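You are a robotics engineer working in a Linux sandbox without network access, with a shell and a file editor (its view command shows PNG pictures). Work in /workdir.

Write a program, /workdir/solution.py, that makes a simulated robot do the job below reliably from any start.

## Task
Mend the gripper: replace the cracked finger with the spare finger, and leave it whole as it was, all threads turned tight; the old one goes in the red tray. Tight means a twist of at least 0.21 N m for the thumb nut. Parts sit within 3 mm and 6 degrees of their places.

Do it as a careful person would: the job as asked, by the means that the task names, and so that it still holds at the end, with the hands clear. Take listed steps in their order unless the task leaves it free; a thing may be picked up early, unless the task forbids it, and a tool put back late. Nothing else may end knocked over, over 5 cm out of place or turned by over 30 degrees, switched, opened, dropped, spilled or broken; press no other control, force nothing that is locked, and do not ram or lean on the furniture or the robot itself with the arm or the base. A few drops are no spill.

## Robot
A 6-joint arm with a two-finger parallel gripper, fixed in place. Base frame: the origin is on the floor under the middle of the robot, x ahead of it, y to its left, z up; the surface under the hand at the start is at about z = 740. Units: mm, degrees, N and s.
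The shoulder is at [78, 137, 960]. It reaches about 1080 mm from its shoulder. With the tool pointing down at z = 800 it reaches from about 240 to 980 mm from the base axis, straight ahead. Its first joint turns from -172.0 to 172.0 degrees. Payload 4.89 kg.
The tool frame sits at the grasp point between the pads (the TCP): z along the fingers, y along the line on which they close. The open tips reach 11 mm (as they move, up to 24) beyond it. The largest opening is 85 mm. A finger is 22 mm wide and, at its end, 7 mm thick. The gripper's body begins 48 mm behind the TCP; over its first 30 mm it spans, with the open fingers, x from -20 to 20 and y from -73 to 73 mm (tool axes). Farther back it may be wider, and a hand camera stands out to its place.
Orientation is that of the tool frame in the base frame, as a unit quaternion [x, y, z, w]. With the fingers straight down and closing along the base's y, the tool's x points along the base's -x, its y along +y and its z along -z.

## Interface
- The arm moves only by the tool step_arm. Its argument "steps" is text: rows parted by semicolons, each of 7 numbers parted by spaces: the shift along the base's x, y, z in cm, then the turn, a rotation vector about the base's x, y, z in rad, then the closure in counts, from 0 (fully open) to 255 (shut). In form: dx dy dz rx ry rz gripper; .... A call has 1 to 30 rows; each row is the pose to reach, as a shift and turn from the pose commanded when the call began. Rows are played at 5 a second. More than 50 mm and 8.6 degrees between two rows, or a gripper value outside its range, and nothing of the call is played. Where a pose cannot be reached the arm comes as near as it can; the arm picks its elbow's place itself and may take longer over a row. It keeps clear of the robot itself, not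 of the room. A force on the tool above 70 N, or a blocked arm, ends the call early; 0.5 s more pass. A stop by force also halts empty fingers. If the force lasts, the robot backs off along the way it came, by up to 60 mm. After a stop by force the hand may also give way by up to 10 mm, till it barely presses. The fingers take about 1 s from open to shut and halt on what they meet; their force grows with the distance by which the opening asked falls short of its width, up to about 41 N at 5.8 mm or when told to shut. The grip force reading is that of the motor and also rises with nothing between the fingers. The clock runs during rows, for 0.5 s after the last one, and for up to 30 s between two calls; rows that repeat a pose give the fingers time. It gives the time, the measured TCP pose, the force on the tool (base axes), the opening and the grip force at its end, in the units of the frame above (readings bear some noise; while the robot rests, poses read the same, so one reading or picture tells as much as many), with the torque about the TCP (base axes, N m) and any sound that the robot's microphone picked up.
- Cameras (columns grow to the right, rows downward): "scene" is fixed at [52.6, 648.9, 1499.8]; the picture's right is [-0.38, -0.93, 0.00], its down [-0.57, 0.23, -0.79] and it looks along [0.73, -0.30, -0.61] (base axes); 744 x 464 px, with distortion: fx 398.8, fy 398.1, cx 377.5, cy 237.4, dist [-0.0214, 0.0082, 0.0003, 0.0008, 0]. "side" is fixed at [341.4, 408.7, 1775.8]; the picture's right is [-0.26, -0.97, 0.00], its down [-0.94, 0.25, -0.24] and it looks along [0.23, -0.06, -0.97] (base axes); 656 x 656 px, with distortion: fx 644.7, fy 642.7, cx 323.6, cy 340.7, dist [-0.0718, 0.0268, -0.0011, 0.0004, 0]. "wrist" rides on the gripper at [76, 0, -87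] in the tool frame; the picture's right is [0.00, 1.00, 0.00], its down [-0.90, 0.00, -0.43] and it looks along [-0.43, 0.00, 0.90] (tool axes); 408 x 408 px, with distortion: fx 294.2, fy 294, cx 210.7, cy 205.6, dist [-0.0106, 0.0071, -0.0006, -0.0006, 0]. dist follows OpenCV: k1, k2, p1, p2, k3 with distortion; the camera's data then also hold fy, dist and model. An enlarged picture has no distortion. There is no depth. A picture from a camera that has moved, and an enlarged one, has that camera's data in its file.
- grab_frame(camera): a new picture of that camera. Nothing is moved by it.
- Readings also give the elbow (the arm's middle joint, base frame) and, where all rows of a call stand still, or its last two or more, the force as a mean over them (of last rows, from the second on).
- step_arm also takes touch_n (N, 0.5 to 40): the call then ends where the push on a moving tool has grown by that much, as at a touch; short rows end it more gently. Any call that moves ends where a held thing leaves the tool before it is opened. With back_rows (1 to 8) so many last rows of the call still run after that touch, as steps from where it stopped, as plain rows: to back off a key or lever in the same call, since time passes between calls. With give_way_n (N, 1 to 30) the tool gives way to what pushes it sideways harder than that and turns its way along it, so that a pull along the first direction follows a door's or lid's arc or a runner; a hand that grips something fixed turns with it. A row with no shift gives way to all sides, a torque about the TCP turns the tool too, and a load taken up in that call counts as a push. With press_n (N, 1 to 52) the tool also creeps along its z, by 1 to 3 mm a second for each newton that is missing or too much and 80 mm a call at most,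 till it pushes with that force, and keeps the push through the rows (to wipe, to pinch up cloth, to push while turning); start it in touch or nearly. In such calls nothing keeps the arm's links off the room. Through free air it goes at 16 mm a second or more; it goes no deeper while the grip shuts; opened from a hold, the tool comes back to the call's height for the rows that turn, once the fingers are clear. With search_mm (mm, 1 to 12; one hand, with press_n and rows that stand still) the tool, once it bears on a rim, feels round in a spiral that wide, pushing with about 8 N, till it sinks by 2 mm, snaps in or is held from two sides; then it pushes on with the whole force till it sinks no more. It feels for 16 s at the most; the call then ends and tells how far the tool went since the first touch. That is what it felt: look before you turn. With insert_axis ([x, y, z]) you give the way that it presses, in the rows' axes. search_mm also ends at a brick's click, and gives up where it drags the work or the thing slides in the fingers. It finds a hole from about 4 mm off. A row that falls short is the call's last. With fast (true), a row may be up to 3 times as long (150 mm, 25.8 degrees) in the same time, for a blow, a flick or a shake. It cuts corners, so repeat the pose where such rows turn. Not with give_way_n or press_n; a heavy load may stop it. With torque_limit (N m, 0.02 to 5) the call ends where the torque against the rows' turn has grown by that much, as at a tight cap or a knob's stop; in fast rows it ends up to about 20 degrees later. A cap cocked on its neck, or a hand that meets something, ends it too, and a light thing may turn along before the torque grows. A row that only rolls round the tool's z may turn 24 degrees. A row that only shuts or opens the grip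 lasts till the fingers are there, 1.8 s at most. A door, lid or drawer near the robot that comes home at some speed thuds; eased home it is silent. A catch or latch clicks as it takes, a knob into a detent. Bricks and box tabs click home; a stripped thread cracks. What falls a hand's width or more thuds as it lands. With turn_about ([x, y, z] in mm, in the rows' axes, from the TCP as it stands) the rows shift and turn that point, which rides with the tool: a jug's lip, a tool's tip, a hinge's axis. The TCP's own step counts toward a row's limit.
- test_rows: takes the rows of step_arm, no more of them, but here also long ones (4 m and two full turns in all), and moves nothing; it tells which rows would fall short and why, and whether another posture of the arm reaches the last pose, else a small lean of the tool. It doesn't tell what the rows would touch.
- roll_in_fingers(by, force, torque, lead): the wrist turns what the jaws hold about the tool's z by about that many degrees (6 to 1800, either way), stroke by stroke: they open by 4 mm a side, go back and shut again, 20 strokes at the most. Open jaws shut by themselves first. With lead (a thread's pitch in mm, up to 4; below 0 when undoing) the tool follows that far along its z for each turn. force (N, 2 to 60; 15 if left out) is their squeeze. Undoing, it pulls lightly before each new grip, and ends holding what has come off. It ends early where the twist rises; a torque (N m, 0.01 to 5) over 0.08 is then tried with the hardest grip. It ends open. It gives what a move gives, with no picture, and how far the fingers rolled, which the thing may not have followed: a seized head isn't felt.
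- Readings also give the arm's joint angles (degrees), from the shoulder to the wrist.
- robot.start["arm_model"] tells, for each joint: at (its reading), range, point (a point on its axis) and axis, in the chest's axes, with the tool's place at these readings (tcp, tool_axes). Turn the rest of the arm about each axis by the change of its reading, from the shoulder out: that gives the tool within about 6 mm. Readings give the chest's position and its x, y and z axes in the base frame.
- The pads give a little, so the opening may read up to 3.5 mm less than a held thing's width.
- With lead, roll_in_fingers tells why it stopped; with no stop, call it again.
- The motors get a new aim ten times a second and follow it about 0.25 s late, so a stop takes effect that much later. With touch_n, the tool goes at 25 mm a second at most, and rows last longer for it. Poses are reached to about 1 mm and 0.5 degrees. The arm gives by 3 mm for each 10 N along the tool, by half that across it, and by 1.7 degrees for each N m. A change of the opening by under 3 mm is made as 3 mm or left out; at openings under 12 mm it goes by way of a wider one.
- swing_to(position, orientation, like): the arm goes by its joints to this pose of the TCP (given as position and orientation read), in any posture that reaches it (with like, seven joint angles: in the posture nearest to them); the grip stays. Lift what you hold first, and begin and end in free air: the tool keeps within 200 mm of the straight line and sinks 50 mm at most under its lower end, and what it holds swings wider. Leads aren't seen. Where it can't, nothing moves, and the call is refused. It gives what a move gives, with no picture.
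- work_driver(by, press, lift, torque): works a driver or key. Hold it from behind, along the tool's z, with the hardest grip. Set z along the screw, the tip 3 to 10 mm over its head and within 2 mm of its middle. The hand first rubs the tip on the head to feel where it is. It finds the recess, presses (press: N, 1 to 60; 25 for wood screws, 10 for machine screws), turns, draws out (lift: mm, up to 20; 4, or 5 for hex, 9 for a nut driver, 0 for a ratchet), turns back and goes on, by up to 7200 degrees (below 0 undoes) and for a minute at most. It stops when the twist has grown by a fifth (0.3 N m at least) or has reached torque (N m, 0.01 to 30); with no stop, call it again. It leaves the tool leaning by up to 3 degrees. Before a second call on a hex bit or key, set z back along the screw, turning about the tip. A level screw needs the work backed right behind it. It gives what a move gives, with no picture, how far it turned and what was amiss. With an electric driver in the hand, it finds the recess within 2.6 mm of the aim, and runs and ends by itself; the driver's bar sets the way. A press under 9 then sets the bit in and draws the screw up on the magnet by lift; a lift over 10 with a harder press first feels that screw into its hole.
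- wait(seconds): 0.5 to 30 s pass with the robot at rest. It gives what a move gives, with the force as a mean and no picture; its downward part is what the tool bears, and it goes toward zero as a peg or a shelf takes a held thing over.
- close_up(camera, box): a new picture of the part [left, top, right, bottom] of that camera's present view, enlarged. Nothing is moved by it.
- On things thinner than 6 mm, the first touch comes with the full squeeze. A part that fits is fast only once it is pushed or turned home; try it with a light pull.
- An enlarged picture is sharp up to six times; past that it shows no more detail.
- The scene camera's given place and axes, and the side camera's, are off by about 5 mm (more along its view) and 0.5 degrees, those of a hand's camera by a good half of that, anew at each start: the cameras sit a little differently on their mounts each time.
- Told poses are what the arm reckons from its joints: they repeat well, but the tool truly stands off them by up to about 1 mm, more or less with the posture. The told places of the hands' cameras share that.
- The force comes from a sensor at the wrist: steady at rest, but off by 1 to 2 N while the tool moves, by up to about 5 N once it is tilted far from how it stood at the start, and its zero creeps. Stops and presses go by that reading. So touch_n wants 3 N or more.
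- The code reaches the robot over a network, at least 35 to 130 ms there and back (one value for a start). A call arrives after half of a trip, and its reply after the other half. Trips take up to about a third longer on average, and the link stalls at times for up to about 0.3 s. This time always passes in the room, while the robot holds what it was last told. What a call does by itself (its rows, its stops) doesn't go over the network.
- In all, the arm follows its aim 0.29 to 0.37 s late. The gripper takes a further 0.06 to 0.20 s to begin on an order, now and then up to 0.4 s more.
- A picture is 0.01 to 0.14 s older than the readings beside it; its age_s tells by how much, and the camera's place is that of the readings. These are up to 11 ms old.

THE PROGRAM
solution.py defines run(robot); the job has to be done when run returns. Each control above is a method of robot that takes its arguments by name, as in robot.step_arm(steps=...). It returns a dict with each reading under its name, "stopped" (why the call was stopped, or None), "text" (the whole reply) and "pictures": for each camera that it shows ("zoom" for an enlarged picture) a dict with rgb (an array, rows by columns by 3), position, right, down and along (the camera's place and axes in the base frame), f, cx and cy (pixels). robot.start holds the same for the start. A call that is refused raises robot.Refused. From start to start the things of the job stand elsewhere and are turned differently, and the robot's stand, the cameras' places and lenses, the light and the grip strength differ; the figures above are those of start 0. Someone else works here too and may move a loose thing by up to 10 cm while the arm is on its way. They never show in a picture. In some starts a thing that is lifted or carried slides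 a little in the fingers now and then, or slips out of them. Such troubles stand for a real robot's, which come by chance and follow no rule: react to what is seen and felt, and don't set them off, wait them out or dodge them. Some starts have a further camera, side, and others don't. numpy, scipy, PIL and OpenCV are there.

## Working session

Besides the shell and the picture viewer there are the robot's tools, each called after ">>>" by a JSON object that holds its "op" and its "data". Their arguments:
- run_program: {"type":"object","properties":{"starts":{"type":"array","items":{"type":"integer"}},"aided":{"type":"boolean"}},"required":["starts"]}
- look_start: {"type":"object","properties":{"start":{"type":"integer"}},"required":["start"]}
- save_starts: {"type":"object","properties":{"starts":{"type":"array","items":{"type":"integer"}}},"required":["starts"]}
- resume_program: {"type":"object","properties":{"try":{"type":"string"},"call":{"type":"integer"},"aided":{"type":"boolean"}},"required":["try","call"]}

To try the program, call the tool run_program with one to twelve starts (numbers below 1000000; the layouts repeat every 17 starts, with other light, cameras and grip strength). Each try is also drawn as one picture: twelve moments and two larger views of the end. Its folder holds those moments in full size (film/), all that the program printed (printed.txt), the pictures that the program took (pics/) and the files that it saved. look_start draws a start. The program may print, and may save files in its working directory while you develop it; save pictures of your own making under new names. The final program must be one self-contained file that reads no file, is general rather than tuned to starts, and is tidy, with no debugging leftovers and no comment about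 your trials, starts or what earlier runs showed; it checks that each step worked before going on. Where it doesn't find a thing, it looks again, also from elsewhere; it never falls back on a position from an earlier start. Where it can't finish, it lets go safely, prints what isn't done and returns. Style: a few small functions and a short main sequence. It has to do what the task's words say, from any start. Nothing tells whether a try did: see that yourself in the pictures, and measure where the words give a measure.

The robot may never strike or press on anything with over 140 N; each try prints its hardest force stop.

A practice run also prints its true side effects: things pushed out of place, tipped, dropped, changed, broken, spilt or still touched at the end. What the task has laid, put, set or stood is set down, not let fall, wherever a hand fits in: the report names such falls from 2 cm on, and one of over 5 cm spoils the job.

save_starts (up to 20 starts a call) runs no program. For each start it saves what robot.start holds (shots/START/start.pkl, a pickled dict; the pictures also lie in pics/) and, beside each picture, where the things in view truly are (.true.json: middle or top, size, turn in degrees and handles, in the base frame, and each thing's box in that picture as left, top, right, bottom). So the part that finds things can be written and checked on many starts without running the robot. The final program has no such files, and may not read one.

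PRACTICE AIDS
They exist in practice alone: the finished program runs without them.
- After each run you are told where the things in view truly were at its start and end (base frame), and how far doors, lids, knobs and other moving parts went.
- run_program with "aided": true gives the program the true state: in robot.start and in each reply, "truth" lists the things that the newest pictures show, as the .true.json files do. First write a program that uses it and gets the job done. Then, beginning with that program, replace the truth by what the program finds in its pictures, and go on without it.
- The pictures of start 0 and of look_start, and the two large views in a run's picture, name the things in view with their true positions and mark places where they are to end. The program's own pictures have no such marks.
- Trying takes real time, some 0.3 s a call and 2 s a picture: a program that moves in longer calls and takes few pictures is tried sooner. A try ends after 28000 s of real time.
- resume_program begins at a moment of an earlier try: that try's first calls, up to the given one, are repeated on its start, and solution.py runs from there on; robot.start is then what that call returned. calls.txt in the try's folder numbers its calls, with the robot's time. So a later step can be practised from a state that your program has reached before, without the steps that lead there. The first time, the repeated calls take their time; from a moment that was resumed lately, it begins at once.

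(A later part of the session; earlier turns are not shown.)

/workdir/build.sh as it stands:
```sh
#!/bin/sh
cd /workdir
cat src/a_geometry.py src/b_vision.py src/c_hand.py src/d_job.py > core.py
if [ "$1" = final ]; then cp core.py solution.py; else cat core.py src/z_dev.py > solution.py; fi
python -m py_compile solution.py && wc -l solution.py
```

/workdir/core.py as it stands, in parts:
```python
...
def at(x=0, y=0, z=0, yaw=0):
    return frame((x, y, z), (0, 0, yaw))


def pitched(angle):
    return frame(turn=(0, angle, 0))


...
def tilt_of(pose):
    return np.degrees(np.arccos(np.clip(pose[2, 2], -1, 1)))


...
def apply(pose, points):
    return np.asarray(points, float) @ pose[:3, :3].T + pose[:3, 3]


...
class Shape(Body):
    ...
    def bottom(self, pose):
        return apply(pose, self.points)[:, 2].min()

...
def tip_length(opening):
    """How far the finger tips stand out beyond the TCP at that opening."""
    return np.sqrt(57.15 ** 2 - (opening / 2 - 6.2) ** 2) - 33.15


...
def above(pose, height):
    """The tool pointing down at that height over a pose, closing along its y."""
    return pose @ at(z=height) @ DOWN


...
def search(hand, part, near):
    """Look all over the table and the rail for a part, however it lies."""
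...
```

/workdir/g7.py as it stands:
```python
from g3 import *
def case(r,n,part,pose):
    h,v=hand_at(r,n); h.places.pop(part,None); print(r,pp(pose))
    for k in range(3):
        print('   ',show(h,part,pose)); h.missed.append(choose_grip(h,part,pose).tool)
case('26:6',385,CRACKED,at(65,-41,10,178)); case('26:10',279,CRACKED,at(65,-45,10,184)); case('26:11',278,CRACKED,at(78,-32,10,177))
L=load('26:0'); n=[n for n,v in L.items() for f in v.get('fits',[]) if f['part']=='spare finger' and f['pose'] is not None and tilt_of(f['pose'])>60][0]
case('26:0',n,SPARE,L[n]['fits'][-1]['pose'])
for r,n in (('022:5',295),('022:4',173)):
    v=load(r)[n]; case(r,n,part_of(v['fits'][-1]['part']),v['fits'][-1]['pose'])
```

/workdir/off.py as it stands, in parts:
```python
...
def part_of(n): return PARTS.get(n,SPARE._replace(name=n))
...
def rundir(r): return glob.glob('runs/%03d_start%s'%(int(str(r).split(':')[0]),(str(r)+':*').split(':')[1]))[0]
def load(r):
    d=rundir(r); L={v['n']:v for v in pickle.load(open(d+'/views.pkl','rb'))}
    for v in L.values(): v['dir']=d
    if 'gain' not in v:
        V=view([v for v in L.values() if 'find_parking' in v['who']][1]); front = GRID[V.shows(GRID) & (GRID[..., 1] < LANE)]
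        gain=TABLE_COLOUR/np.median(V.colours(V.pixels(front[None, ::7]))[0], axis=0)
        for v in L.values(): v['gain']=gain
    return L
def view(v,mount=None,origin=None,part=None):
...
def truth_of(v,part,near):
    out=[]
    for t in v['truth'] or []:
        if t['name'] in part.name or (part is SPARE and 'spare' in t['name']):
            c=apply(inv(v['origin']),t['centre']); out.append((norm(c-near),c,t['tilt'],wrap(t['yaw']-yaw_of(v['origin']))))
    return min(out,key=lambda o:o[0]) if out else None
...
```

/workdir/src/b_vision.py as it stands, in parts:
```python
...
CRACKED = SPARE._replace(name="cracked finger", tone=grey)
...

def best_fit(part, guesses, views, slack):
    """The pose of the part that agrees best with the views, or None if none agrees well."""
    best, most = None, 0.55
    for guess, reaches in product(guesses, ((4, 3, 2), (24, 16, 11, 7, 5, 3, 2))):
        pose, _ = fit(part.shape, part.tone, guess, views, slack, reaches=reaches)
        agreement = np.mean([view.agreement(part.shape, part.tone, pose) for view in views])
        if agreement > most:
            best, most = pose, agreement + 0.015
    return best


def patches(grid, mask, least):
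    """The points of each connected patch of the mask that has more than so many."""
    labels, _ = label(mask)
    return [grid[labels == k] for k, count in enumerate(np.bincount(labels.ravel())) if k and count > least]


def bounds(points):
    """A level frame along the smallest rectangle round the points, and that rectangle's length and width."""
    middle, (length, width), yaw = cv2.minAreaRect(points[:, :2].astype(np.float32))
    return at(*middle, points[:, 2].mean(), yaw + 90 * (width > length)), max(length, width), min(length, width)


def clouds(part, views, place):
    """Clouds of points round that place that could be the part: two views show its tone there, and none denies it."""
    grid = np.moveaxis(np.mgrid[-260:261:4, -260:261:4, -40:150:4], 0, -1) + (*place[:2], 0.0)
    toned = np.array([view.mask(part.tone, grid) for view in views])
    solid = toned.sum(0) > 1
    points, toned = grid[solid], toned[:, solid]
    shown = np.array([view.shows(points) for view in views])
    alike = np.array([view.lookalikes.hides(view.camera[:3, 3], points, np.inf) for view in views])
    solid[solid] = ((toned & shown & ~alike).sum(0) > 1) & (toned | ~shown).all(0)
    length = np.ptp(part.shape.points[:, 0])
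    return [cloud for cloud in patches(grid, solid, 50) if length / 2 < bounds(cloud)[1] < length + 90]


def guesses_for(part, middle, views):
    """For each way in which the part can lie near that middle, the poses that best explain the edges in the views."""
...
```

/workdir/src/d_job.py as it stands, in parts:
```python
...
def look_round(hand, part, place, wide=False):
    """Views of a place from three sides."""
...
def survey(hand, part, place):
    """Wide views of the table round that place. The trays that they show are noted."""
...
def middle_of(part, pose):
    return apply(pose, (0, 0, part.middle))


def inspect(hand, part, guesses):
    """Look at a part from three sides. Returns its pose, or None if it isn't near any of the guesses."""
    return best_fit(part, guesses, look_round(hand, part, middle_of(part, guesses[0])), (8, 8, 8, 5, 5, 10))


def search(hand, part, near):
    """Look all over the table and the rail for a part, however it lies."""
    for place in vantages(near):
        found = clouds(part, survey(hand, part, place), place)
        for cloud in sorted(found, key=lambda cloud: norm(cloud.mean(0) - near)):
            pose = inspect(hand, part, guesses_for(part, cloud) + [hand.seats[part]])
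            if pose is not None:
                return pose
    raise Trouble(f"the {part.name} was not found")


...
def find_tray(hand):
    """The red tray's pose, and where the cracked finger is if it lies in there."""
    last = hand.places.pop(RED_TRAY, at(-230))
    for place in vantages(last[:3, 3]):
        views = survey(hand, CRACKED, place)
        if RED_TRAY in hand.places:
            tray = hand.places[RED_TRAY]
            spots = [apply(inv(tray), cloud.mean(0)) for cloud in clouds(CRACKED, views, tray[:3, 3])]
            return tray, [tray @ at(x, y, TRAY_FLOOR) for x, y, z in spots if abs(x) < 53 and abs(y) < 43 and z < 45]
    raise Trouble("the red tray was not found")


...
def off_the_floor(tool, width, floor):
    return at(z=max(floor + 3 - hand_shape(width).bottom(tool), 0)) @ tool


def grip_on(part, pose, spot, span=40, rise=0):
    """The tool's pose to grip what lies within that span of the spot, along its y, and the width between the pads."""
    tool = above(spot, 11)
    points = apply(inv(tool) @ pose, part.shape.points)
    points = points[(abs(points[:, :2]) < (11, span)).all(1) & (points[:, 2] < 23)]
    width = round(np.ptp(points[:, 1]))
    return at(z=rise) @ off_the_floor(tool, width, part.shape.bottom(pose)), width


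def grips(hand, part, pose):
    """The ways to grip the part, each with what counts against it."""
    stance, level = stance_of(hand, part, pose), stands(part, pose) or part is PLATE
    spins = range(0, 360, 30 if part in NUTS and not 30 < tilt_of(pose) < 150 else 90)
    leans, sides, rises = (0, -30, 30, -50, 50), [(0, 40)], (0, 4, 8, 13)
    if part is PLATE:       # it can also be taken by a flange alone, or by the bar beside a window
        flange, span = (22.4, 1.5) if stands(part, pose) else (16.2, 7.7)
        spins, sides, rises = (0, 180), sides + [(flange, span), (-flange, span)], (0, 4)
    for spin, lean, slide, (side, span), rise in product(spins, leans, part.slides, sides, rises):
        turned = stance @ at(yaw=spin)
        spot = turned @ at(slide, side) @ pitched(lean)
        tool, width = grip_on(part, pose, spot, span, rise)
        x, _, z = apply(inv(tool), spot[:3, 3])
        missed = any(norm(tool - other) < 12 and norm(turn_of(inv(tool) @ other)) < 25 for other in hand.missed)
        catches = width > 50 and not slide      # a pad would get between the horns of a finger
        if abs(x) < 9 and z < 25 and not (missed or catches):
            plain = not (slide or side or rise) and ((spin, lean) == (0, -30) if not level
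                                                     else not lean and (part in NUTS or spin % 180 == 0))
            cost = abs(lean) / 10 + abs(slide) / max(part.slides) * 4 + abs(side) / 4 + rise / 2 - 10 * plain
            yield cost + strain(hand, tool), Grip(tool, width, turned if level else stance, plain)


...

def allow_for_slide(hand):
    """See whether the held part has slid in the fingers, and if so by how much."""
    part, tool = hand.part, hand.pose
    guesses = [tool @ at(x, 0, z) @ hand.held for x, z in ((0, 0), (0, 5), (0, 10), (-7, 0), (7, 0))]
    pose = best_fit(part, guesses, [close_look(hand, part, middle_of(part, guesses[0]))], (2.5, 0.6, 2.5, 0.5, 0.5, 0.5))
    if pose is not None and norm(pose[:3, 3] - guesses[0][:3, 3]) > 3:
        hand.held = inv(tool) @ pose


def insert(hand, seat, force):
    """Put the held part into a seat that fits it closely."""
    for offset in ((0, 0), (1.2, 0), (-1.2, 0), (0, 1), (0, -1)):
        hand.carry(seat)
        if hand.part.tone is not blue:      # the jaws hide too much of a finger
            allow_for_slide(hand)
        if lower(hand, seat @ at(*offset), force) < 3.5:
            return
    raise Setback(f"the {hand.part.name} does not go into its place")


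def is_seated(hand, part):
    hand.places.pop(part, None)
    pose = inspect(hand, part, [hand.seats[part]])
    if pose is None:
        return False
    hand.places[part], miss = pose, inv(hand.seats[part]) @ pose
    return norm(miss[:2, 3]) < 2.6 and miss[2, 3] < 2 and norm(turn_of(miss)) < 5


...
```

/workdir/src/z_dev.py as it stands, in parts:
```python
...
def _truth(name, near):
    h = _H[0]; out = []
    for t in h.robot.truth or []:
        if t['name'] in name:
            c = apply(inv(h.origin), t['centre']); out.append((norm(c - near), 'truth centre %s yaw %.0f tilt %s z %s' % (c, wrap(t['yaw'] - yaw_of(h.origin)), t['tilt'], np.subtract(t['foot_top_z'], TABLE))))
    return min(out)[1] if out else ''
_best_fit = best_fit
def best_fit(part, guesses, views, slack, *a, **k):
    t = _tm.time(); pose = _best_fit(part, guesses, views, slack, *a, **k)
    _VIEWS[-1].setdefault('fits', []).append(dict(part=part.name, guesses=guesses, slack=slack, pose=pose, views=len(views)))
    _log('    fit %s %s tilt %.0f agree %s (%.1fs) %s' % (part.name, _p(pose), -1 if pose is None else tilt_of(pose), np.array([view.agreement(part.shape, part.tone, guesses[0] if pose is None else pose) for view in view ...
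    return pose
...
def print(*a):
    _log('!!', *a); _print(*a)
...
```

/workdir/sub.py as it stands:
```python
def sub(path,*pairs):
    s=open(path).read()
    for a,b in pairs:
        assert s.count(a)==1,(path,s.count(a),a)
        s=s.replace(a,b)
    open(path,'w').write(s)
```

```bash
cd /workdir && cat > e25.py <<'E'
import re,glob,collections
for d in sorted(glob.glob('runs/0[12][0-9]_start*')):
    try: lines=open(d+'/log.txt').read().split('\n')
    except: continue
    out=[];part='';goal='';held0=None
    for l in lines:
        if l.startswith('>> grasp'): part=l.split("'")[1].split()[-2]
        if l.startswith('<< grasp'): held0=l[9:]
        if l.startswith('<< allow_for_slide') and held0 and l[19:]!=held0: out.append('SLID %s %s'%(part,re.sub(r'\.\d+','',l[19:].split('|')[0]))); held0=l[19:]
        if l.startswith('>> lower'): m=re.search(r"\[(-?[\d.]+) (-?[\d.]+) (-?[\d.]+)",l); goal=m and float(m[3])
        if l.startswith('<< lower'):
            try: v=float(l.split()[2])
            except: continue
            if v>2.5: out.append('%s@%.0f:%.1f'%(part,goal,v))
    if out and int(d[5:8])>=14: print(d[5:],' '.join(out)[:420])
E
python e25.py
```

```text
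014_start1 spare@52:3.5 spare@52:3.7 spare@52:5.4 spare@52:3.1
014_start3 thumb@74:7.1
014_start6 thumb@74:7.8
014_start8 thumb@74:4.9
015_start11 keeper@0:4.2 cracked@4:6.6
015_start4 thumb@0:5.3
015_start7 keeper@0:6.4
016_start7 keeper@0:6.4
017_start0 keeper@0:3.2 cracked@4:4.2 spare@0:27.9
017_start1 thumb@15:26.6 thumb@0:23.3 thumb@15:20.0 thumb@15:18.8
017_start14 spare@0:14.0
017_start16 thumb@18:5.3
021_start15 keeper@14:3.7
022_start11 keeper@0:3.3 spare@0:28.5
022_start6 thumb@0:2.5
023_start13 keeper@62:11.0 thumb@74:6.7
023_start16 cracked@4:4.4 spare@52:3.5 spare@52:3.3
023_start5 cracked@4:2.6
023_start6 thumb@74:8.4
024_start12 keeper@62:35.5 SLID keeper [-0 0 27  keeper@62:31.8 keeper@62:32.5 keeper@62:32.0 keeper@62:31.9 keeper@62:36.5 SLID keeper [-0 0 27  keeper@62:26.4 keeper@62:33.2 keeper@62:32.8 keeper@62:29.4 keeper@62:37.0 keeper@62:35.8 SLID keeper [1 0 29  keeper@62:27.2 keeper@62:25.2 keeper@62:24.9 keeper@62:29.1 keeper@62:29.0 keeper@62:36.1 SLID keeper [0 0 27  keeper@62:25.1 keeper@62:25.1 keeper@62:36.9 SLID keeper [-0 0 2
024_start3 spare@0:13.8
024_start7 keeper@0:3.5 SLID keeper [-0 -0 30 
024_start9 cracked@0:26.2 spare@0:21.3 SLID keeper [-0 -0 26  keeper@62:10.3
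026_start0 cracked@0:23.4
026_start14 SLID keeper [-0 -0 27 
026_start2 cracked@0:19.5
026_start6 keeper@0:4.3
027_start0 thumb@0:3.5
028_start0 thumb@0:4.5 cracked@0:18.2 spare@52:5.9 spare@52:6.2 spare@52:12.2 spare@52:6.0 spare@52:13.3 spare@0:6.3 spare@52:6.0 spare@52:6.0 spare@52:5.7 spare@52:6.0 spare@52:6.0 spare@0:6.1
028_start11 thumb@0:4.2
028_start6 spare@0:21.9
028_start8 cracked@0:22.4 cracked@0:19.4
```

```bash
cd /workdir && grep -A3 ">> allow_for_slide" runs/0[12]*/log.txt | grep -E "fit (spare|cracked)" | sed -E 's/runs\///; s/\/log.txt-  +fit//; s/\([0-9.]+s\)//; s/truth centre/T/' | cut -c1-175 | head -50
```

```text
028_start0 cracked finger [64.63 0.53 72.59 | yaw -179.77 zx 0.42 zy 0.20] tilt 0 agree [0.73]  T [ 64.88   0.84 101.  ] yaw 180 tilt 0 z [ 73. 129.]
028_start0 cracked finger [64.30 -0.41 72.61 | yaw 179.91 zx 0.52 zy 0.25] tilt 1 agree [0.71]  T [ 64.88  -0.16 101.  ] yaw 180 tilt 0 z [ 73. 129.]
028_start11 cracked finger [64.86 0.29 72.21 | yaw -179.94 zx 0.38 zy 0.19] tilt 0 agree [0.76]  T [ 64.7    0.77 100.  ] yaw 0 tilt 0 z [ 72. 128.]
028_start11 cracked finger [64.97 0.48 72.98 | yaw 179.86 zx -0.15 zy -0.10] tilt 0 agree [0.79]  T [ 64.7    0.77 101.  ] yaw 0 tilt 0 z [ 72. 129.]
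028_start13 cracked finger [64.38 -0.84 72.64 | yaw 180.00 zx 0.06 zy 0.06] tilt 0 agree [0.77]  T [ 63.94  -1.   101.  ] yaw -0 tilt 0 z [ 73. 129.]
028_start13 cracked finger [64.07 -0.04 71.67 | yaw 179.62 zx 0.30 zy -0.06] tilt 0 agree [0.74]  T [ 64.94  -0.   100.  ] yaw -0 tilt 0 z [ 72. 128.]
028_start5 cracked finger [65.17 0.27 73.36 | yaw -179.90 zx 0.18 zy -0.13] tilt 0 agree [0.72]  T [ 65.01  -0.28 102.  ] yaw 0 tilt 0 z [ 73. 130.]
028_start6 cracked finger [64.69 -0.01 73.14 | yaw 179.51 zx 0.39 zy 0.18] tilt 0 agree [0.77]  T [ 65.06   0.16 101.  ] yaw 180 tilt 0 z [ 73. 129.]
028_start6 cracked finger [64.53 0.18 73.49 | yaw -179.90 zx 0.24 zy 0.05] tilt 0 agree [0.79]  T [ 65.06   0.16 101.  ] yaw 180 tilt 0 z [ 73. 129.]
028_start8 cracked finger [65.29 -0.01 72.42 | yaw -0.50 zx -0.17 zy -0.03] tilt 0 agree [0.76]  T [ 64.83   0.2  101.  ] yaw 0 tilt 0 z [ 73. 129.]
028_start8 cracked finger [65.33 -0.62 71.95 | yaw -0.54 zx -0.05 zy -0.09] tilt 0 agree [0.74]  T [ 64.13  -0.51 101.  ] yaw -1 tilt 0 z [ 73. 129.]
```

```bash
cd /workdir && grep -l "close_up.*insert\|close_up.*allow" runs/0*/log.txt | head -40 | tr '\n' ' '; echo; for f in runs/01[0-9]*/log.txt; do grep -B1 -H "fit spare" $f | grep -E "insert|slide|held|check" | cut -c1-90; done | head; grep -B1 "fit cracked" runs/028_start0/log.txt | grep allow
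```

```text
runs/015_start10/log.txt runs/015_start2/log.txt runs/015_start7/log.txt runs/015_start9/log.txt runs/016_start7/log.txt runs/023_start12/log.txt runs/023_start13/log.txt runs/023_start15/log.txt runs/023_start16/log.txt runs/023_start5/log.txt runs/023_start6/log.txt runs/023_start8/log.txt runs/028_start0/log.txt runs/028_start11/log.txt runs/028_start13/log.txt runs/028_start5/log.txt runs/028_start6/log.txt runs/028_start8/log.txt 
runs/014_start0/log.txt-137 close_up check_grip/close_look/look
runs/014_start1/log.txt-135 close_up check_grip/close_look/look
runs/014_start1/log.txt-140 close_up check_grip/close_look/look
runs/014_start1/log.txt-145 close_up check_grip/close_look/look
runs/014_start1/log.txt-150 close_up check_grip/close_look/look
runs/014_start3/log.txt-139 close_up check_grip/close_look/look
runs/014_start5/log.txt-138 close_up check_grip/close_look/look
runs/014_start6/log.txt-139 close_up check_grip/close_look/look
runs/014_start8/log.txt-134 close_up check_grip/close_look/look
245 close_up allow_for_slide/close_look/look
302 close_up allow_for_slide/close_look/look
```

```bash
cd /workdir && grep -h -A1 "close_up check_grip" runs/014_start*/log.txt | grep "fit spare" | sed -E 's/\([0-9.]+s\)//; s/truth centre/T/' | cut -c1-170; python - <<'E'
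import cv2,numpy as np
fs=['runs/014_start0/x_137.png','runs/014_start1/x_135.png','runs/028_start0/x_245.png']
cv2.imwrite('v/a.png',np.hstack([cv2.imread(f) for f in fs]))
E
```

```text
    fit spare finger [64.85 -0.13 72.30 | yaw 179.96 zx 0.53 zy 0.29] tilt 1 agree [0.86]  T [ 65.05   0.83 100.  ] yaw 0 tilt 0 z [ 72. 128.]
    fit spare finger [56.87 -0.10 71.80 | yaw -0.12 zx 13.30 zy 0.30] tilt 13 agree [0.83]  T [ 65.15  -0.2  101.  ] yaw -0 tilt 0 z [ 73. 129.]
    fit spare finger [69.26 0.15 71.49 | yaw -0.17 zx 13.48 zy -0.08] tilt 13 agree [0.79]  T [ 66.15  -0.2  103.  ] yaw -0 tilt 13 z [ 71. 135.]
    fit spare finger [68.57 -0.20 72.99 | yaw -0.15 zx 2.79 zy 0.53] tilt 3 agree [0.67]  T [ 55.15  -0.2  102.  ] yaw -0 tilt 27 z [ 68. 137.]
    fit spare finger [61.21 0.75 75.13 | yaw 0.17 zx -4.03 zy 0.11] tilt 4 agree [0.83]  T [ 49.15   0.8  105.  ] yaw -0 tilt 29 z [ 70. 139.]
    fit spare finger [64.22 -0.53 72.10 | yaw -179.81 zx 0.64 zy -0.07] tilt 1 agree [0.89]  T [ 65.     0.13 101.  ] yaw -0 tilt 0 z [ 72. 129.]
    fit spare finger [64.24 0.22 72.51 | yaw 179.88 zx 0.67 zy 0.02] tilt 1 agree [0.83]  T [ 65.06  -0.18 100.  ] yaw -0 tilt 0 z [ 72. 129.]
    fit spare finger [63.51 -0.82 72.71 | yaw -179.99 zx 0.22 zy -0.01] tilt 0 agree [0.82]  T [ 63.97  -0.83 101.  ] yaw -0 tilt 0 z [ 73. 129.]
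    fit spare finger [66.29 -0.26 71.97 | yaw 0.13 zx -0.41 zy 0.08] tilt 0 agree [0.76]  T [ 64.07  -0.47 101.  ] yaw 0 tilt 0 z [ 73. 129.]
```

View /workdir/v/a.png

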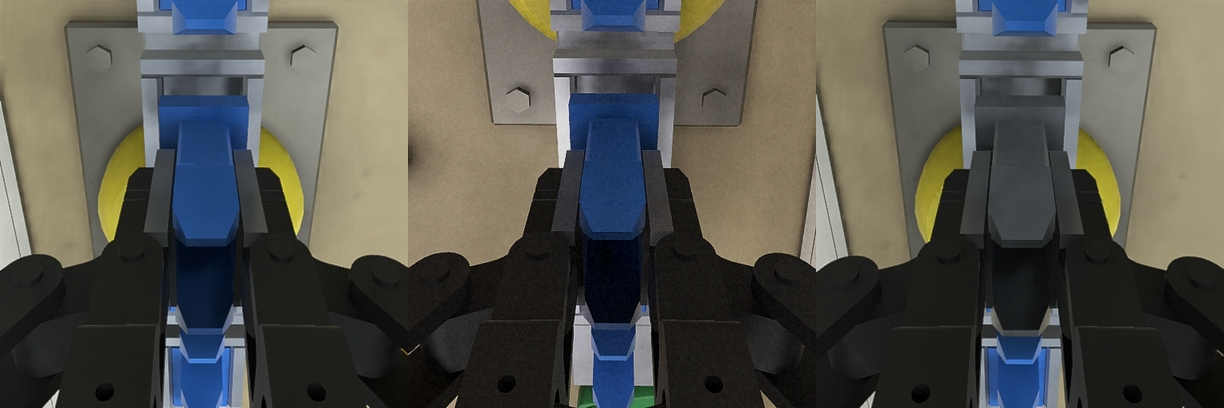

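```bash
cd /workdir && cat > e26.py <<'E'
from off import *
for r in ['14:0','14:1','14:3','14:5','14:6','14:8','28:0','28:11','28:13','28:5']:
    d=rundir(r); L={v['n']:v for v in pickle.load(open(d+'/views.pkl','rb'))}
    for v in L.values():
        v['dir']=d; v.setdefault('places',{})
        for f in v.get('fits',[]):
            if 'finger' in f['part'] and ('check_grip' in v['who'] or 'allow' in v['who']):
                part=part_of(f['part']); V=view(v,part=part); t=truth_of(v,part,f['guesses'][0][:3,3])
                if t[2]>3: continue
                tool=V.tool; held=inv(above(at(),38)); out=[]
                for slid in (0,3,4.5,6,8,11):
                    h=at(z=-slid)@held
                    G=[tool@at(x,0,z)@h for x,z in ((0,0),(0,5),(0,10),(-7,0),(7,0))]
                    for slack in ((2.5,.6,2.5,.5,.5,.5),):
                        p=best_fit(part,G,[V],slack); out.append('None' if p is None else '%.1f,%.1f'%tuple((inv(tool)@p)[[0,2],3]))
                print(r,v['n'],part.name[:5],out,'truth z %.1f'%(tool[2,3]-(t[1][2]-28)))
E
python e26.py
```

```text
14:0 137 spare ['-1.4,38.7', '-1.2,38.5', '-0.2,37.8', '-0.5,38.1', '-0.4,38.0', '-0.5,38.1'] truth z 38.5
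14:1 135 spare ['-0.3,39.3', '-0.1,39.2', '-0.0,39.0', '0.1,38.9', '-0.1,39.2', '0.1,38.9'] truth z 38.6
14:3 139 spare ['-0.4,38.7', '-0.4,39.1', '-0.4,38.7', '-0.4,38.6', '-0.4,39.1', '-0.4,38.6'] truth z 37.6
14:5 138 spare ['-0.3,38.6', '-0.3,38.8', '-0.3,38.6', '-0.2,38.5', '-0.3,38.8', '-0.2,38.5'] truth z 39.1
14:6 139 spare ['-1.0,38.3', '-1.1,38.4', '-0.9,38.3', '-0.9,38.2', '-0.5,37.8', '-0.9,38.2'] truth z 38.1
14:8 134 spare ['-0.6,38.7', '-0.9,39.1', '-0.6,38.8', '-0.5,38.7', '-0.1,38.2', '-0.5,38.7'] truth z 37.7
28:0 245 crack ['-0.7,38.0', 'None', '0.0,37.6', '0.1,37.4', 'None', '0.1,37.4'] truth z 37.6
28:0 302 crack ['-0.7,38.6', 'None', '0.1,38.0', '0.2,37.9', 'None', '0.2,37.9'] truth z 38.2
28:11 239 crack ['-0.3,38.5', '0.1,38.8', '0.3,38.1', '0.4,38.0', '0.1,38.8', '0.4,38.0'] truth z 38.7
28:11 439 crack ['-0.3,38.4', '-0.2,36.4', '-0.4,38.4', '-0.3,38.3', '-0.6,39.4', '-0.3,38.3'] truth z 38.4
28:13 176 crack ['-0.4,38.5', '-0.1,38.2', '-0.4,38.5', '-0.4,38.4', '-0.1,38.2', '-0.4,38.4'] truth z 38.1
28:13 387 crack ['-1.0,39.0', '0.4,35.5', '0.0,38.2', '-0.1,38.4', '0.4,35.5', '-0.1,38.4'] truth z 38.7
28:5 205 crack ['0.0,37.9', '-3.6,35.9', '0.0,38.0', '0.1,37.9', 'None', '0.1,37.9'] truth z 37.3
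```

```bash
cd /workdir && cat g3.py | head -20; cat > ed9.py <<'E'
from sub import sub
sub('src/b_vision.py',
 ('def best_fit(part, guesses, views, slack):','def best_fit(part, guesses, views, slack=(8, 8, 8, 8, 8, 10)):'),
 ('best, most = None, 0.55','best, most = None, 0.47'),
 ('''    """Clouds of points round that place that could be the part: two views show its tone there, and none denies it."""''',
  '''    """Frames of the clumps round that place that could be the part: two views show its tone there, none denies it."""'''),
 ('def clouds(','def clumps('),
 ('''    length = np.ptp(part.shape.points[:, 0])
    return [cloud for cloud in patches(grid, solid, 50) if length / 2 < bounds(cloud)[1] < length + 90]
''','''    size = np.ptp(part.shape.points[:, 0])
    return [middle for middle, length, _ in map(bounds, patches(grid, solid, 50)) if size / 2 < length < size + 90]
'''))
sub('src/d_job.py',
 ('''def inspect(hand, part, guesses):
    """Look at a part from three sides. Returns its pose, or None if it isn't near any of the guesses."""
    return best_fit(part, guesses, look_round(hand, part, middle_of(part, guesses[0])), (8, 8, 8, 5, 5, 10))


''',''),
 ('''        found = clouds(part, survey(hand, part, place), place)
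        for cloud in sorted(found, key=lambda cloud: norm(cloud.mean(0) - near)):
            pose = inspect(hand, part, guesses_for(part, cloud) + [hand.seats[part]])
''','''        found = clumps(part, survey(hand, part, place), place)
        for clump in sorted(found, key=lambda clump: norm(clump[:3, 3] - near)):
            views = look_round(hand, part, clump[:3, 3])
            pose = best_fit(part, [*guesses_for(part, clump, views), hand.seats[part]], views)
'''),
 ('spots = [apply(inv(tray), cloud.mean(0)) for cloud in clouds(CRACKED, views, tray[:3, 3])]',
  'spots = [apply(inv(tray), clump[:3, 3]) for clump in clumps(CRACKED, views, tray[:3, 3])]'),
 ('''    pose = inspect(hand, part, [hand.seats[part]])
    if pose is None:
        return False
    hand.places[part], miss = pose, inv(hand.seats[part]) @ pose
''','''    seat = hand.seats[part]
    pose = best_fit(part, [seat], look_round(hand, part, middle_of(part, seat)))
    if pose is None:
        return False
    hand.places[part], miss = pose, inv(seat) @ pose
'''),
 ('''    guesses = [tool @ at(x, 0, z) @ hand.held for x, z in ((0, 0), (0, 5), (0, 10), (-7, 0), (7, 0))]
''','''    guesses = [tool @ at(x, 0, z) @ hand.held for x, z in ((0, 0), (0, 3), (0, 6), (0, 9), (0, 12), (-7, 0), (7, 0))]
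'''),
 ('''    if pose is not None and norm(pose[:3, 3] - guesses[0][:3, 3]) > 3:
        hand.held = inv(tool) @ pose
''','''    if pose is not None:
        slide = (inv(tool) @ pose - hand.held)[:3, 3]
        hand.held = at(*slide * (abs(slide) > (3, 3, 1.5))) @ hand.held
'''),
 ('''        if hand.part.tone is not blue:      # the jaws hide too much of a finger
            allow_for_slide(hand)
''','''        allow_for_slide(hand)
'''),
 ('''def grip_on(part, pose, spot, span=40, rise=0):
    """The tool's pose to grip what lies within that span of the spot, along its y, and the width between the pads."""
    tool = above(spot, 11)
    points = apply(inv(tool) @ pose, part.shape.points)
    points = points[(abs(points[:, :2]) < (11, span)).all(1) & (points[:, 2] < 23)]
    width = round(np.ptp(points[:, 1]))
    return at(z=rise) @ off_the_floor(tool, width, part.shape.bottom(pose)), width
''','''def width_within(part, pose, tool, limits):
    """The part's width along the tool's y, within those limits of the tool's x, y and z."""
    x, y, z = apply(inv(tool) @ pose, part.shape.points).T
    y = y[(abs(x) < limits[0]) & (abs(y) < limits[1]) & (z < limits[2])]
    return round(np.ptp(y)) if len(y) else 0


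def grip_on(part, pose, spot, span=40, rise=0):
    """The tool's pose to grip what lies within that span of the spot, along its y, and the width between the pads."""
    tool = above(spot, 11)
    width = width_within(part, pose, tool, (11, span, 23))
    return at(z=rise) @ off_the_floor(tool, width, part.shape.bottom(pose)), width
'''),
 ('''        spot = turned @ at(slide, side) @ pitched(lean)
        tool, width = grip_on(part, pose, spot, span, rise)
        x, _, z = apply(inv(tool), spot[:3, 3])
''','''        tool, width = grip_on(part, pose, turned @ at(slide, side) @ pitched(lean), span, rise)
        firm = width_within(part, pose, tool, (5, span, tip_length(width) - 4)) > width - 2
'''),
 ('''        catches = width > 50 and not slide      # a pad would get between the horns of a finger
        if abs(x) < 9 and z < 25 and not (missed or catches):
''','''        if firm and not missed:
'''))
sub('src/z_dev.py',('def best_fit(part, guesses, views, slack, *a, **k):','def best_fit(part, guesses, views, slack=(8, 8, 8, 8, 8, 10), *a, **k):'))
E
cat >> g7.py <<'E'
for r,k in (('28:5',1),('28:5',3),('28:11',0),('28:13',0),('28:0',1),('28:6',0)):
    L=load(r); n=[n for n,v in L.items() for f in v.get('fits',[]) if f['part']=='cracked finger' and f['pose'] is not None and tilt_of(f['pose'])>60 and f['pose'][1,3]>-100][k]
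    case(r,n,CRACKED,L[n]['fits'][-1]['pose'])
E
python g7.py > /tmp/g_old.txt; python ed9.py && ./build.sh && python g7.py > /tmp/g_new.txt; paste -d'\n' /tmp/g_old.txt /tmp/g_new.txt | uniq | sed -E 's/\.[0-9]+//g' | cut -c1-150
```

```text
from off import *
import types
def hand_at(r,n=10**9):
    L=load(r); v=[L[k] for k in L if k<=n][-1]
    C=pickle.load(open(v['dir']+'/calls.pkl','rb'))
    h=Hand(types.SimpleNamespace(start=C[0])); h.work_in(inv(h.origin)@v['origin'])
    h.places={part_of(k):q for k,q in v['places'].items()}
    h.places.update(dict.fromkeys(STAND,at()))
    return h,v
def show(h,part,pose):
    t=time.time(); g=choose_grip(h,part,pose)
    wide=np.vstack([apply(g.tool@at(z=-b),hand_shape(g.width+GAPE).points) for b in (0,22,45)])
    return '%s plain %s w%d room %.1f self %.1f rel %s %.1fs'%(part.name[:7],g.plain,g.width,room_for(h,part,wide),part.shape.placed(pose).distance(wide).min(),pp(inv(g.stance)@g.tool@DOWN),time.time()-t)
if __name__=='__main__':
  for r,n in (('022:12',179),('022:6',185),('022:5',295),('022:13',202),('022:11',428),('022:3',287),('022:4',173)):
    h,v=hand_at(r,n); f=v['fits'][-1]; part=part_of(f['part']); h.places.pop(part,None)
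    print(r,pp(f['pose']))
    for k in range(3):
        print('   ',show(h,part,f['pose'])); h.missed.append(choose_grip(h,part,f['pose']).tool)
1243 solution.py
26:6 [65 -41 10 | yaw 178 zx 0 zy 0]
    cracked plain False w34 room 3 self 6 rel [12 0 15 | yaw -0 zx 0 zy 0] 0s
    cracked plain False w34 room 4 self 6 rel [17 -0 17 | yaw -0 zx 30 zy -0] 1s
    cracked plain False w34 room 3 self 6 rel [-12 0 15 | yaw -0 zx 0 zy 0] 0s
    cracked plain False w34 room 4 self 6 rel [-17 0 17 | yaw -0 zx -30 zy 0] 1s
    cracked plain False w34 room 4 self 6 rel [17 -0 17 | yaw -0 zx 30 zy -0] 1s
    cracked plain False w34 room 3 self 6 rel [5 -0 22 | yaw -0 zx 30 zy -0] 2s
26:10 [65 -45 10 | yaw -176 zx 0 zy 0]
    cracked plain False w34 room 7 self 6 rel [-12 0 11 | yaw 0 zx 0 zy 0] 0s
    cracked plain False w34 room 3 self 6 rel [0 0 24 | yaw 0 zx 0 zy 0] 0s
    cracked plain False w34 room 7 self 4 rel [-17 0 9 | yaw -0 zx -30 zy 0] 0s
    cracked plain False w34 room 7 self 4 rel [-17 0 9 | yaw -0 zx -30 zy 0] 0s
    cracked plain False w34 room 6 self 6 rel [-5 0 22 | yaw -0 zx -30 zy 0] 0s
26:11 [78 -32 10 | yaw 177 zx 0 zy 0]
    cracked plain False w34 room 5 self 6 rel [-12 -0 11 | yaw -0 zx 0 zy 0] 0s
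    cracked plain False w34 room 5 self 4 rel [-17 -0 9 | yaw -0 zx -30 zy 0] 0s
    cracked plain False w34 room 5 self 6 rel [-17 -0 22 | yaw -0 zx -30 zy 0] 1s
    cracked plain False w34 room 6 self 6 rel [-12 -0 24 | yaw -0 zx 0 zy 0] 0s
    cracked plain False w34 room -2 self 4 rel [-5 -0 9 | yaw -0 zx -30 zy 0] 2s
26:0 [112 -46 14 | yaw 104 zx 73 zy 13]
    spare f plain False w58 room 7 self 6 rel [0 17 14 | yaw -90 zx 0 zy 30] 0s
    spare f plain False w34 room -11 self 6 rel [-20 0 19 | yaw 180 zx -50 zy 0] 1s
    spare f plain False w58 room 1 self 9 rel [0 12 24 | yaw -90 zx 0 zy 0] 1s
    spare f plain False w42 room -11 self 6 rel [6 0 25 | yaw -0 zx -30 zy 0] 0s
    spare f plain False w58 room -1 self 6 rel [0 12 11 | yaw -90 zx 0 zy 0] 1s
    spare f plain False w42 room -11 self 6 rel [6 0 25 | yaw 180 zx -30 zy 0] 0s
022:5 [46 -139 13 | yaw 154 zx 25 zy 63]
    cracked plain False w58 room 11 self 6 rel [-0 12 11 | yaw -90 zx 0 zy 0] 0s
    cracked plain False w42 room 3 self 6 rel [3 0 28 | yaw 180 zx -50 zy 0] 0s
    cracked plain False w58 room 7 self 6 rel [0 -12 11 | yaw -90 zx 0 zy 0] 0s
    cracked plain False w42 room 2 self 6 rel [20 0 23 | yaw -0 zx 50 zy -0] 0s
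    cracked plain False w58 room 7 self 6 rel [0 -12 11 | yaw 90 zx 0 zy 0] 0s
    cracked plain False w42 room 1 self 6 rel [17 0 25 | yaw 180 zx 30 zy -0] 0s
022:4 [109 -35 18 | yaw 2 zx -0 zy -0]
    right t plain False w30 room -2 self 6 rel [-5 9 22 | yaw 120 zx -14 zy 25] 2s
    right t plain False w30 room -2 self 6 rel [-5 9 22 | yaw 120 zx -14 zy 25] 2s
    right t plain False w30 room -2 self 6 rel [-5 9 22 | yaw -60 zx -14 zy 25] 2s
    right t plain False w30 room -2 self 6 rel [-5 9 22 | yaw -60 zx -14 zy 25] 2s
    right t plain False w30 room -1 self 6 rel [0 6 24 | yaw -90 zx 0 zy 0] 2s
28:5 [126 -56 21 | yaw -162 zx 69 zy 20]
    cracked plain False w56 room 10 self 4 rel [0 17 9 | yaw -90 zx 0 zy 30] 0s
    cracked plain False w26 room -0 self 6 rel [20 -0 28 | yaw 180 zx 50 zy -0] 2s
    cracked plain False w56 room 11 self 4 rel [0 17 22 | yaw -90 zx 0 zy 30] 0s
    cracked plain False w26 room -2 self 6 rel [20 -0 20 | yaw 0 zx 50 zy 0] 1s
    cracked plain False w58 room 3 self 5 rel [-0 12 24 | yaw -90 zx 0 zy 0] 1s
    cracked plain False w55 room -4 self 4 rel [0 0 24 | yaw -90 zx 0 zy 0] 1s
28:5 [134 -49 21 | yaw -152 zx 57 zy 32]
    cracked plain False w55 room 1 self 4 rel [0 20 7 | yaw 90 zx 0 zy 50] 2s
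    cracked plain False w55 room -1 self 4 rel [0 20 15 | yaw 90 zx 0 zy 50] 2s
    cracked plain False w56 room 0 self 4 rel [-0 17 9 | yaw -90 zx 0 zy 30] 2s
    cracked plain False w57 room -2 self 4 rel [0 8 7 | yaw 90 zx 0 zy 50] 2s
    cracked plain False w56 room -3 self 4 rel [-0 17 22 | yaw -90 zx 0 zy 30] 2s
    cracked plain False w26 room -7 self 6 rel [20 -0 7 | yaw -0 zx 50 zy -0] 2s
28:11 [122 -47 21 | yaw -172 zx 81 zy 6]
    cracked plain False w58 room 10 self 5 rel [0 12 11 | yaw -90 zx 0 zy 0] 0s
    cracked plain False w55 room 1 self 4 rel [0 0 24 | yaw -90 zx 0 zy 0] 1s
    cracked plain False w57 room 17 self 4 rel [0 17 9 | yaw -90 zx 0 zy 30] 0s
    cracked plain False w59 room 0 self 5 rel [0 -6 9 | yaw -90 zx 0 zy 30] 1s
    cracked plain False w58 room 11 self 5 rel [0 12 24 | yaw -90 zx 0 zy 0] 0s
    cracked plain False w55 room 1 self 6 rel [0 0 11 | yaw -90 zx 0 zy 0] 1s
28:13 [121 -50 21 | yaw 147 zx 58 zy -31]
    cracked plain False w14 room 4 self 2 rel [-5 0 13 | yaw 0 zx -30 zy -0] 0s
    cracked plain False w14 room 4 self 2 rel [-5 0 13 | yaw 180 zx -30 zy 0] 0s
    cracked plain False w14 room 4 self 2 rel [-0 0 24 | yaw 0 zx 0 zy 0] 0s
28:0 [65 -78 15 | yaw 174 zx 5 zy 84]
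    cracked plain False w42 room 5 self 6 rel [12 0 24 | yaw 0 zx 0 zy 0] 0s
    cracked plain False w42 room 5 self 6 rel [17 0 22 | yaw 0 zx 30 zy 0] 0s
    cracked plain False w42 room 5 self 6 rel [12 0 24 | yaw 180 zx 0 zy 0] 0s
    cracked plain False w42 room 5 self 6 rel [17 -0 22 | yaw 180 zx 30 zy -0] 0s
    cracked plain False w42 room 5 self 6 rel [17 0 22 | yaw 0 zx 30 zy 0] 1s
    cracked plain False w34 room 1 self 6 rel [0 0 25 | yaw 0 zx 0 zy 0] 1s
28:6 [65 -78 13 | yaw -1 zx -1 zy -82]
    cracked plain False w58 room 8 self 9 rel [-0 -12 24 | yaw 90 zx 0 zy 0] 0s
    cracked plain False w42 room 1 self 6 rel [3 0 28 | yaw 180 zx -50 zy 0] 0s
    cracked plain False w58 room 8 self 9 rel [-0 12 24 | yaw 90 zx 0 zy 0] 0s
    cracked plain False w42 room -0 self 6 rel [6 0 30 | yaw -0 zx -30 zy -0] 0s
    cracked plain False w58 room 4 self 7 rel [-0 -17 22 | yaw 90 zx -0 zy -30] 0s
    cracked plain False w42 room -0 self 6 rel [17 0 25 | yaw -0 zx 30 zy 0] 0s
```

```bash
cd /workdir && python - <<'E'
from sub import sub
sub('src/d_job.py',('(5, span, tip_length(width) - 4)) > width - 2','(7, span, tip_length(width) - 4)) > width - 6'))
E
./build.sh && python g7.py > /tmp/g_new.txt; paste -d'\n' /tmp/g_old.txt /tmp/g_new.txt | sed -E 's/ [0-9.]+s$//; s/\.[0-9]+//g' | uniq -c | grep -v "^ *2  " | cut -c6-150
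```

```text
1243 solution.py
 2 26:6 [65 -41 10 | yaw 178 zx 0 zy 0]
 2 26:10 [65 -45 10 | yaw -176 zx 0 zy 0]
 2 26:11 [78 -32 10 | yaw 177 zx 0 zy 0]
 2 26:0 [112 -46 14 | yaw 104 zx 73 zy 13]
 1     spare f plain False w58 room 1 self 9 rel [0 12 24 | yaw -90 zx 0 zy 0]
 1     spare f plain False w58 room -1 self 6 rel [0 12 15 | yaw -90 zx 0 zy 0]
 1     spare f plain False w58 room -1 self 6 rel [0 12 11 | yaw -90 zx 0 zy 0]
 1     spare f plain False w58 room -5 self 5 rel [-0 -6 14 | yaw -90 zx 0 zy 30]
 2 022:5 [46 -139 13 | yaw 154 zx 25 zy 63]
 2 022:4 [109 -35 18 | yaw 2 zx -0 zy -0]
 2 28:5 [126 -56 21 | yaw -162 zx 69 zy 20]
 1     cracked plain False w56 room 10 self 4 rel [0 17 9 | yaw -90 zx 0 zy 30]
 1     cracked plain False w58 room 4 self 5 rel [0 5 9 | yaw -90 zx 0 zy 30]
 1     cracked plain False w56 room 11 self 4 rel [0 17 22 | yaw -90 zx 0 zy 30]
 1     cracked plain False w56 room 11 self 4 rel [0 17 13 | yaw -90 zx 0 zy 30]
 2 28:5 [134 -49 21 | yaw -152 zx 57 zy 32]
 1     cracked plain False w55 room 1 self 4 rel [0 20 7 | yaw 90 zx 0 zy 50]
 1     cracked plain False w55 room -0 self 4 rel [0 20 11 | yaw 90 zx 0 zy 50]
 1     cracked plain False w56 room 0 self 4 rel [-0 17 9 | yaw -90 zx 0 zy 30]
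 1     cracked plain False w56 room -1 self 4 rel [-0 17 13 | yaw -90 zx 0 zy 30]
 1     cracked plain False w56 room -3 self 4 rel [-0 17 22 | yaw -90 zx 0 zy 30]
 1     cracked plain False w57 room -2 self 4 rel [0 8 7 | yaw 90 zx 0 zy 50]
 2 28:11 [122 -47 21 | yaw -172 zx 81 zy 6]
 1     cracked plain False w58 room 10 self 5 rel [0 12 11 | yaw -90 zx 0 zy 0]
 1     cracked plain False w58 room 9 self 5 rel [0 5 9 | yaw -90 zx 0 zy 30]
 1     cracked plain False w57 room 17 self 4 rel [0 17 9 | yaw -90 zx 0 zy 30]
 1     cracked plain False w58 room 10 self 5 rel [0 12 11 | yaw -90 zx 0 zy 0]
 1     cracked plain False w58 room 11 self 5 rel [0 12 24 | yaw -90 zx 0 zy 0]
 1     cracked plain False w58 room 7 self 5 rel [0 8 24 | yaw -90 zx 0 zy 50]
 2 28:13 [121 -50 21 | yaw 147 zx 58 zy -31]
 2 28:0 [65 -78 15 | yaw 174 zx 5 zy 84]
 2 28:6 [65 -78 13 | yaw -1 zx -1 zy -82]
 1     cracked plain False w58 room 8 self 9 rel [-0 -12 24 | yaw 90 zx 0 zy 0]
 1     cracked plain False w58 room 2 self 6 rel [-0 -17 14 | yaw 90 zx -0 zy -30]
 1     cracked plain False w58 room 8 self 9 rel [-0 12 24 | yaw 90 zx 0 zy 0]
 1     cracked plain False w58 room 2 self 6 rel [-0 -17 14 | yaw -90 zx -0 zy -30]
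 1     cracked plain False w58 room 4 self 7 rel [-0 -17 22 | yaw 90 zx -0 zy -30]
 1     cracked plain False w58 room 2 self 5 rel [-0 -6 14 | yaw 90 zx 0 zy 30]
```

```bash
cd /workdir && python smoke.py 2>&1 | tail -3
```

```text
    G['clouds']=lambda part,views,place,real=G['clouds']: real(part,views,place)[:0]+([] if part is G['CRACKED'] and part in G['_H'][0].places and G['_H'][0].places[part][2,3]>40 else [np.mgrid[-12:13:4,-12:13:4,0:30:4].reshape(3,-1).T+(*place[:2],0.)])
                                             ~^^^^^^^^^^
KeyError: 'clouds'
```

```bash
cd /workdir && cat smoke.py
```

```text
"""Run solution.py against a kinematic stand-in that hands back recorded pictures; fits are faked after calibration."""
import pickle,runpy,os,sys,numpy as np,tempfile
from scipy.spatial.transform import Rotation as Ro
C=pickle.load(open('/workdir/runs/012_start3/calls.pkl','rb')); os.chdir(tempfile.mkdtemp())
G={'__name__':'s'}; exec(compile(open('/workdir/solution.py').read(),'solution.py','exec'),G)
class R:
    start=C[0]; Refused=KeyError
    def __init__(s): s.n=0; s.r=dict(C[0]); s.k=0
    def step_arm(s,steps,**k):
        rows=np.array([x.split() for x in steps.split(';')],float); assert len(rows)<=30
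        d=np.diff(np.vstack([np.zeros(7),rows]),axis=0); assert np.linalg.norm(d[:,:3],axis=1).max()<=5
        l=rows[-1]; w=86-.337*l[6]; s.k+=1
        if l[6]>125 and l[6]!=getattr(s,'g',0) or (l[6]>125 and getattr(s,'c',0)): pass
        s.r=dict(s.r,position=list(np.add(s.r['position'],l[:3]*10)),orientation=list((Ro.from_rotvec(l[3:6])*Ro.from_quat(s.r['orientation'])).as_quat()),stopped=None,text='')
        h=G['_H'][0] if '_H' in G else None
        fr=sys._getframe(1); names=set()
        while fr: names.add(fr.f_code.co_name); fr=fr.f_back
        if w<getattr(s,'w',90)-15 and names&{'grasp','unscrew','run_down','tighten'} and w<40: s.c=1
        elif w>getattr(s,'w',90)+1: s.c=0
        s.w=w; s.r['gripper_width']=w+10*getattr(s,'c',0)
        if 'touch_n' in k and 'lower' in names: s.r['position'][2]+=8; s.r['stopped']='touch'
        if 'torque_limit' in k: s.r['stopped']='torque'
        s.r['moment']=[0,0,0.5 if ('torque_limit' in k or ('tighten' in names and len(rows)==2 and s.c)) else 0]
        return s.r
    def pic(s,kind):
        who={f.name for f in __import__('traceback').extract_stack()}
        while s.n<24:
            s.n+=1
            if C[s.n][0]==kind: return C[s.n][1]
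        return C[23 if kind=='grab_frame' else 17][1]
    def grab_frame(s,**k): return s.pic('grab_frame')
    def close_up(s,**k): return s.pic('close_up')
    def wait(s,**k): return s.r
    def swing_to(s,position,orientation,like): s.r=dict(s.r,position=position,orientation=orientation); return s.r
name='_best_fit' if '_best_fit' in G else 'best_fit'; real=G[name]
def fake(part,guesses,views,slack,*a,**k): real(part,guesses[:1],views,slack,*a,**k); return guesses[0]
G[name]=fake
G['clouds']=lambda part,views,place,real=G['clouds']: real(part,views,place)[:0]+([] if part is G['CRACKED'] and part in G['_H'][0].places and G['_H'][0].places[part][2,3]>40 else [np.mgrid[-12:13:4,-12:13:4,0:30:4].reshape(3,-1).T+(*place[:2],0.)])
def survey(hand,part,place,real=G['survey']): v=real(hand,part,place); hand.places[G['RED_TRAY']]=G['at'](-230,0,0,20); return v
G['survey']=survey
if len(sys.argv)>1: exec(sys.argv[1],G)
G['run'](R())
if os.path.exists('log.txt'): os.system("grep -c . log.txt; grep -A30 Traceback log.txt | tail -8; grep '^>> [tdps]' log.txt | cut -c1-40 | tr '\\n' ';'")
```

```bash
cd /workdir && python - <<'E'
from sub import sub
sub('smoke.py',("G['clouds']=lambda part,views,place,real=G['clouds']","G['clumps']=lambda part,views,place,real=G['clumps']"),("[np.mgrid[-12:13:4,-12:13:4,0:30:4].reshape(3,-1).T+(*place[:2],0.)]","[G['at'](*place[:2],14)]"),
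("def fake(part,guesses,views,slack,*a,**k): real(part,guesses[:1],views,slack,*a,**k); return guesses[0]","def fake(part,guesses,views,*a,**k): real(part,guesses[:1],views,*a,**k); return guesses[0]"))
E
python smoke.py 2>&1 | tail -4
```

```text
348
>> search ['spare finger', ''] real 4;>> take_off ['left thumb nut'] real 11;>> take_off ['right thumb nut'] real 13;>> take_off ['keeper plate'] real 15;>> discard ['cracked finger'] real 17;>> tray_place ['[-230.00 0.00 0.00 | yaw;>> put_on ['spare finger'] real 32;>> put_on ['keeper plate'] real 38;>> screw_on ['left thumb nut'] real 41;>> tighten ['[-178.00 0.00 100.80 | yaw ;>> screw_on ['right thumb nut'] real 44;>> tighten ['[178.00 0.00 100.80 | yaw 1;The gripper is mended.
calls 227 sim 0.0 real 47
```

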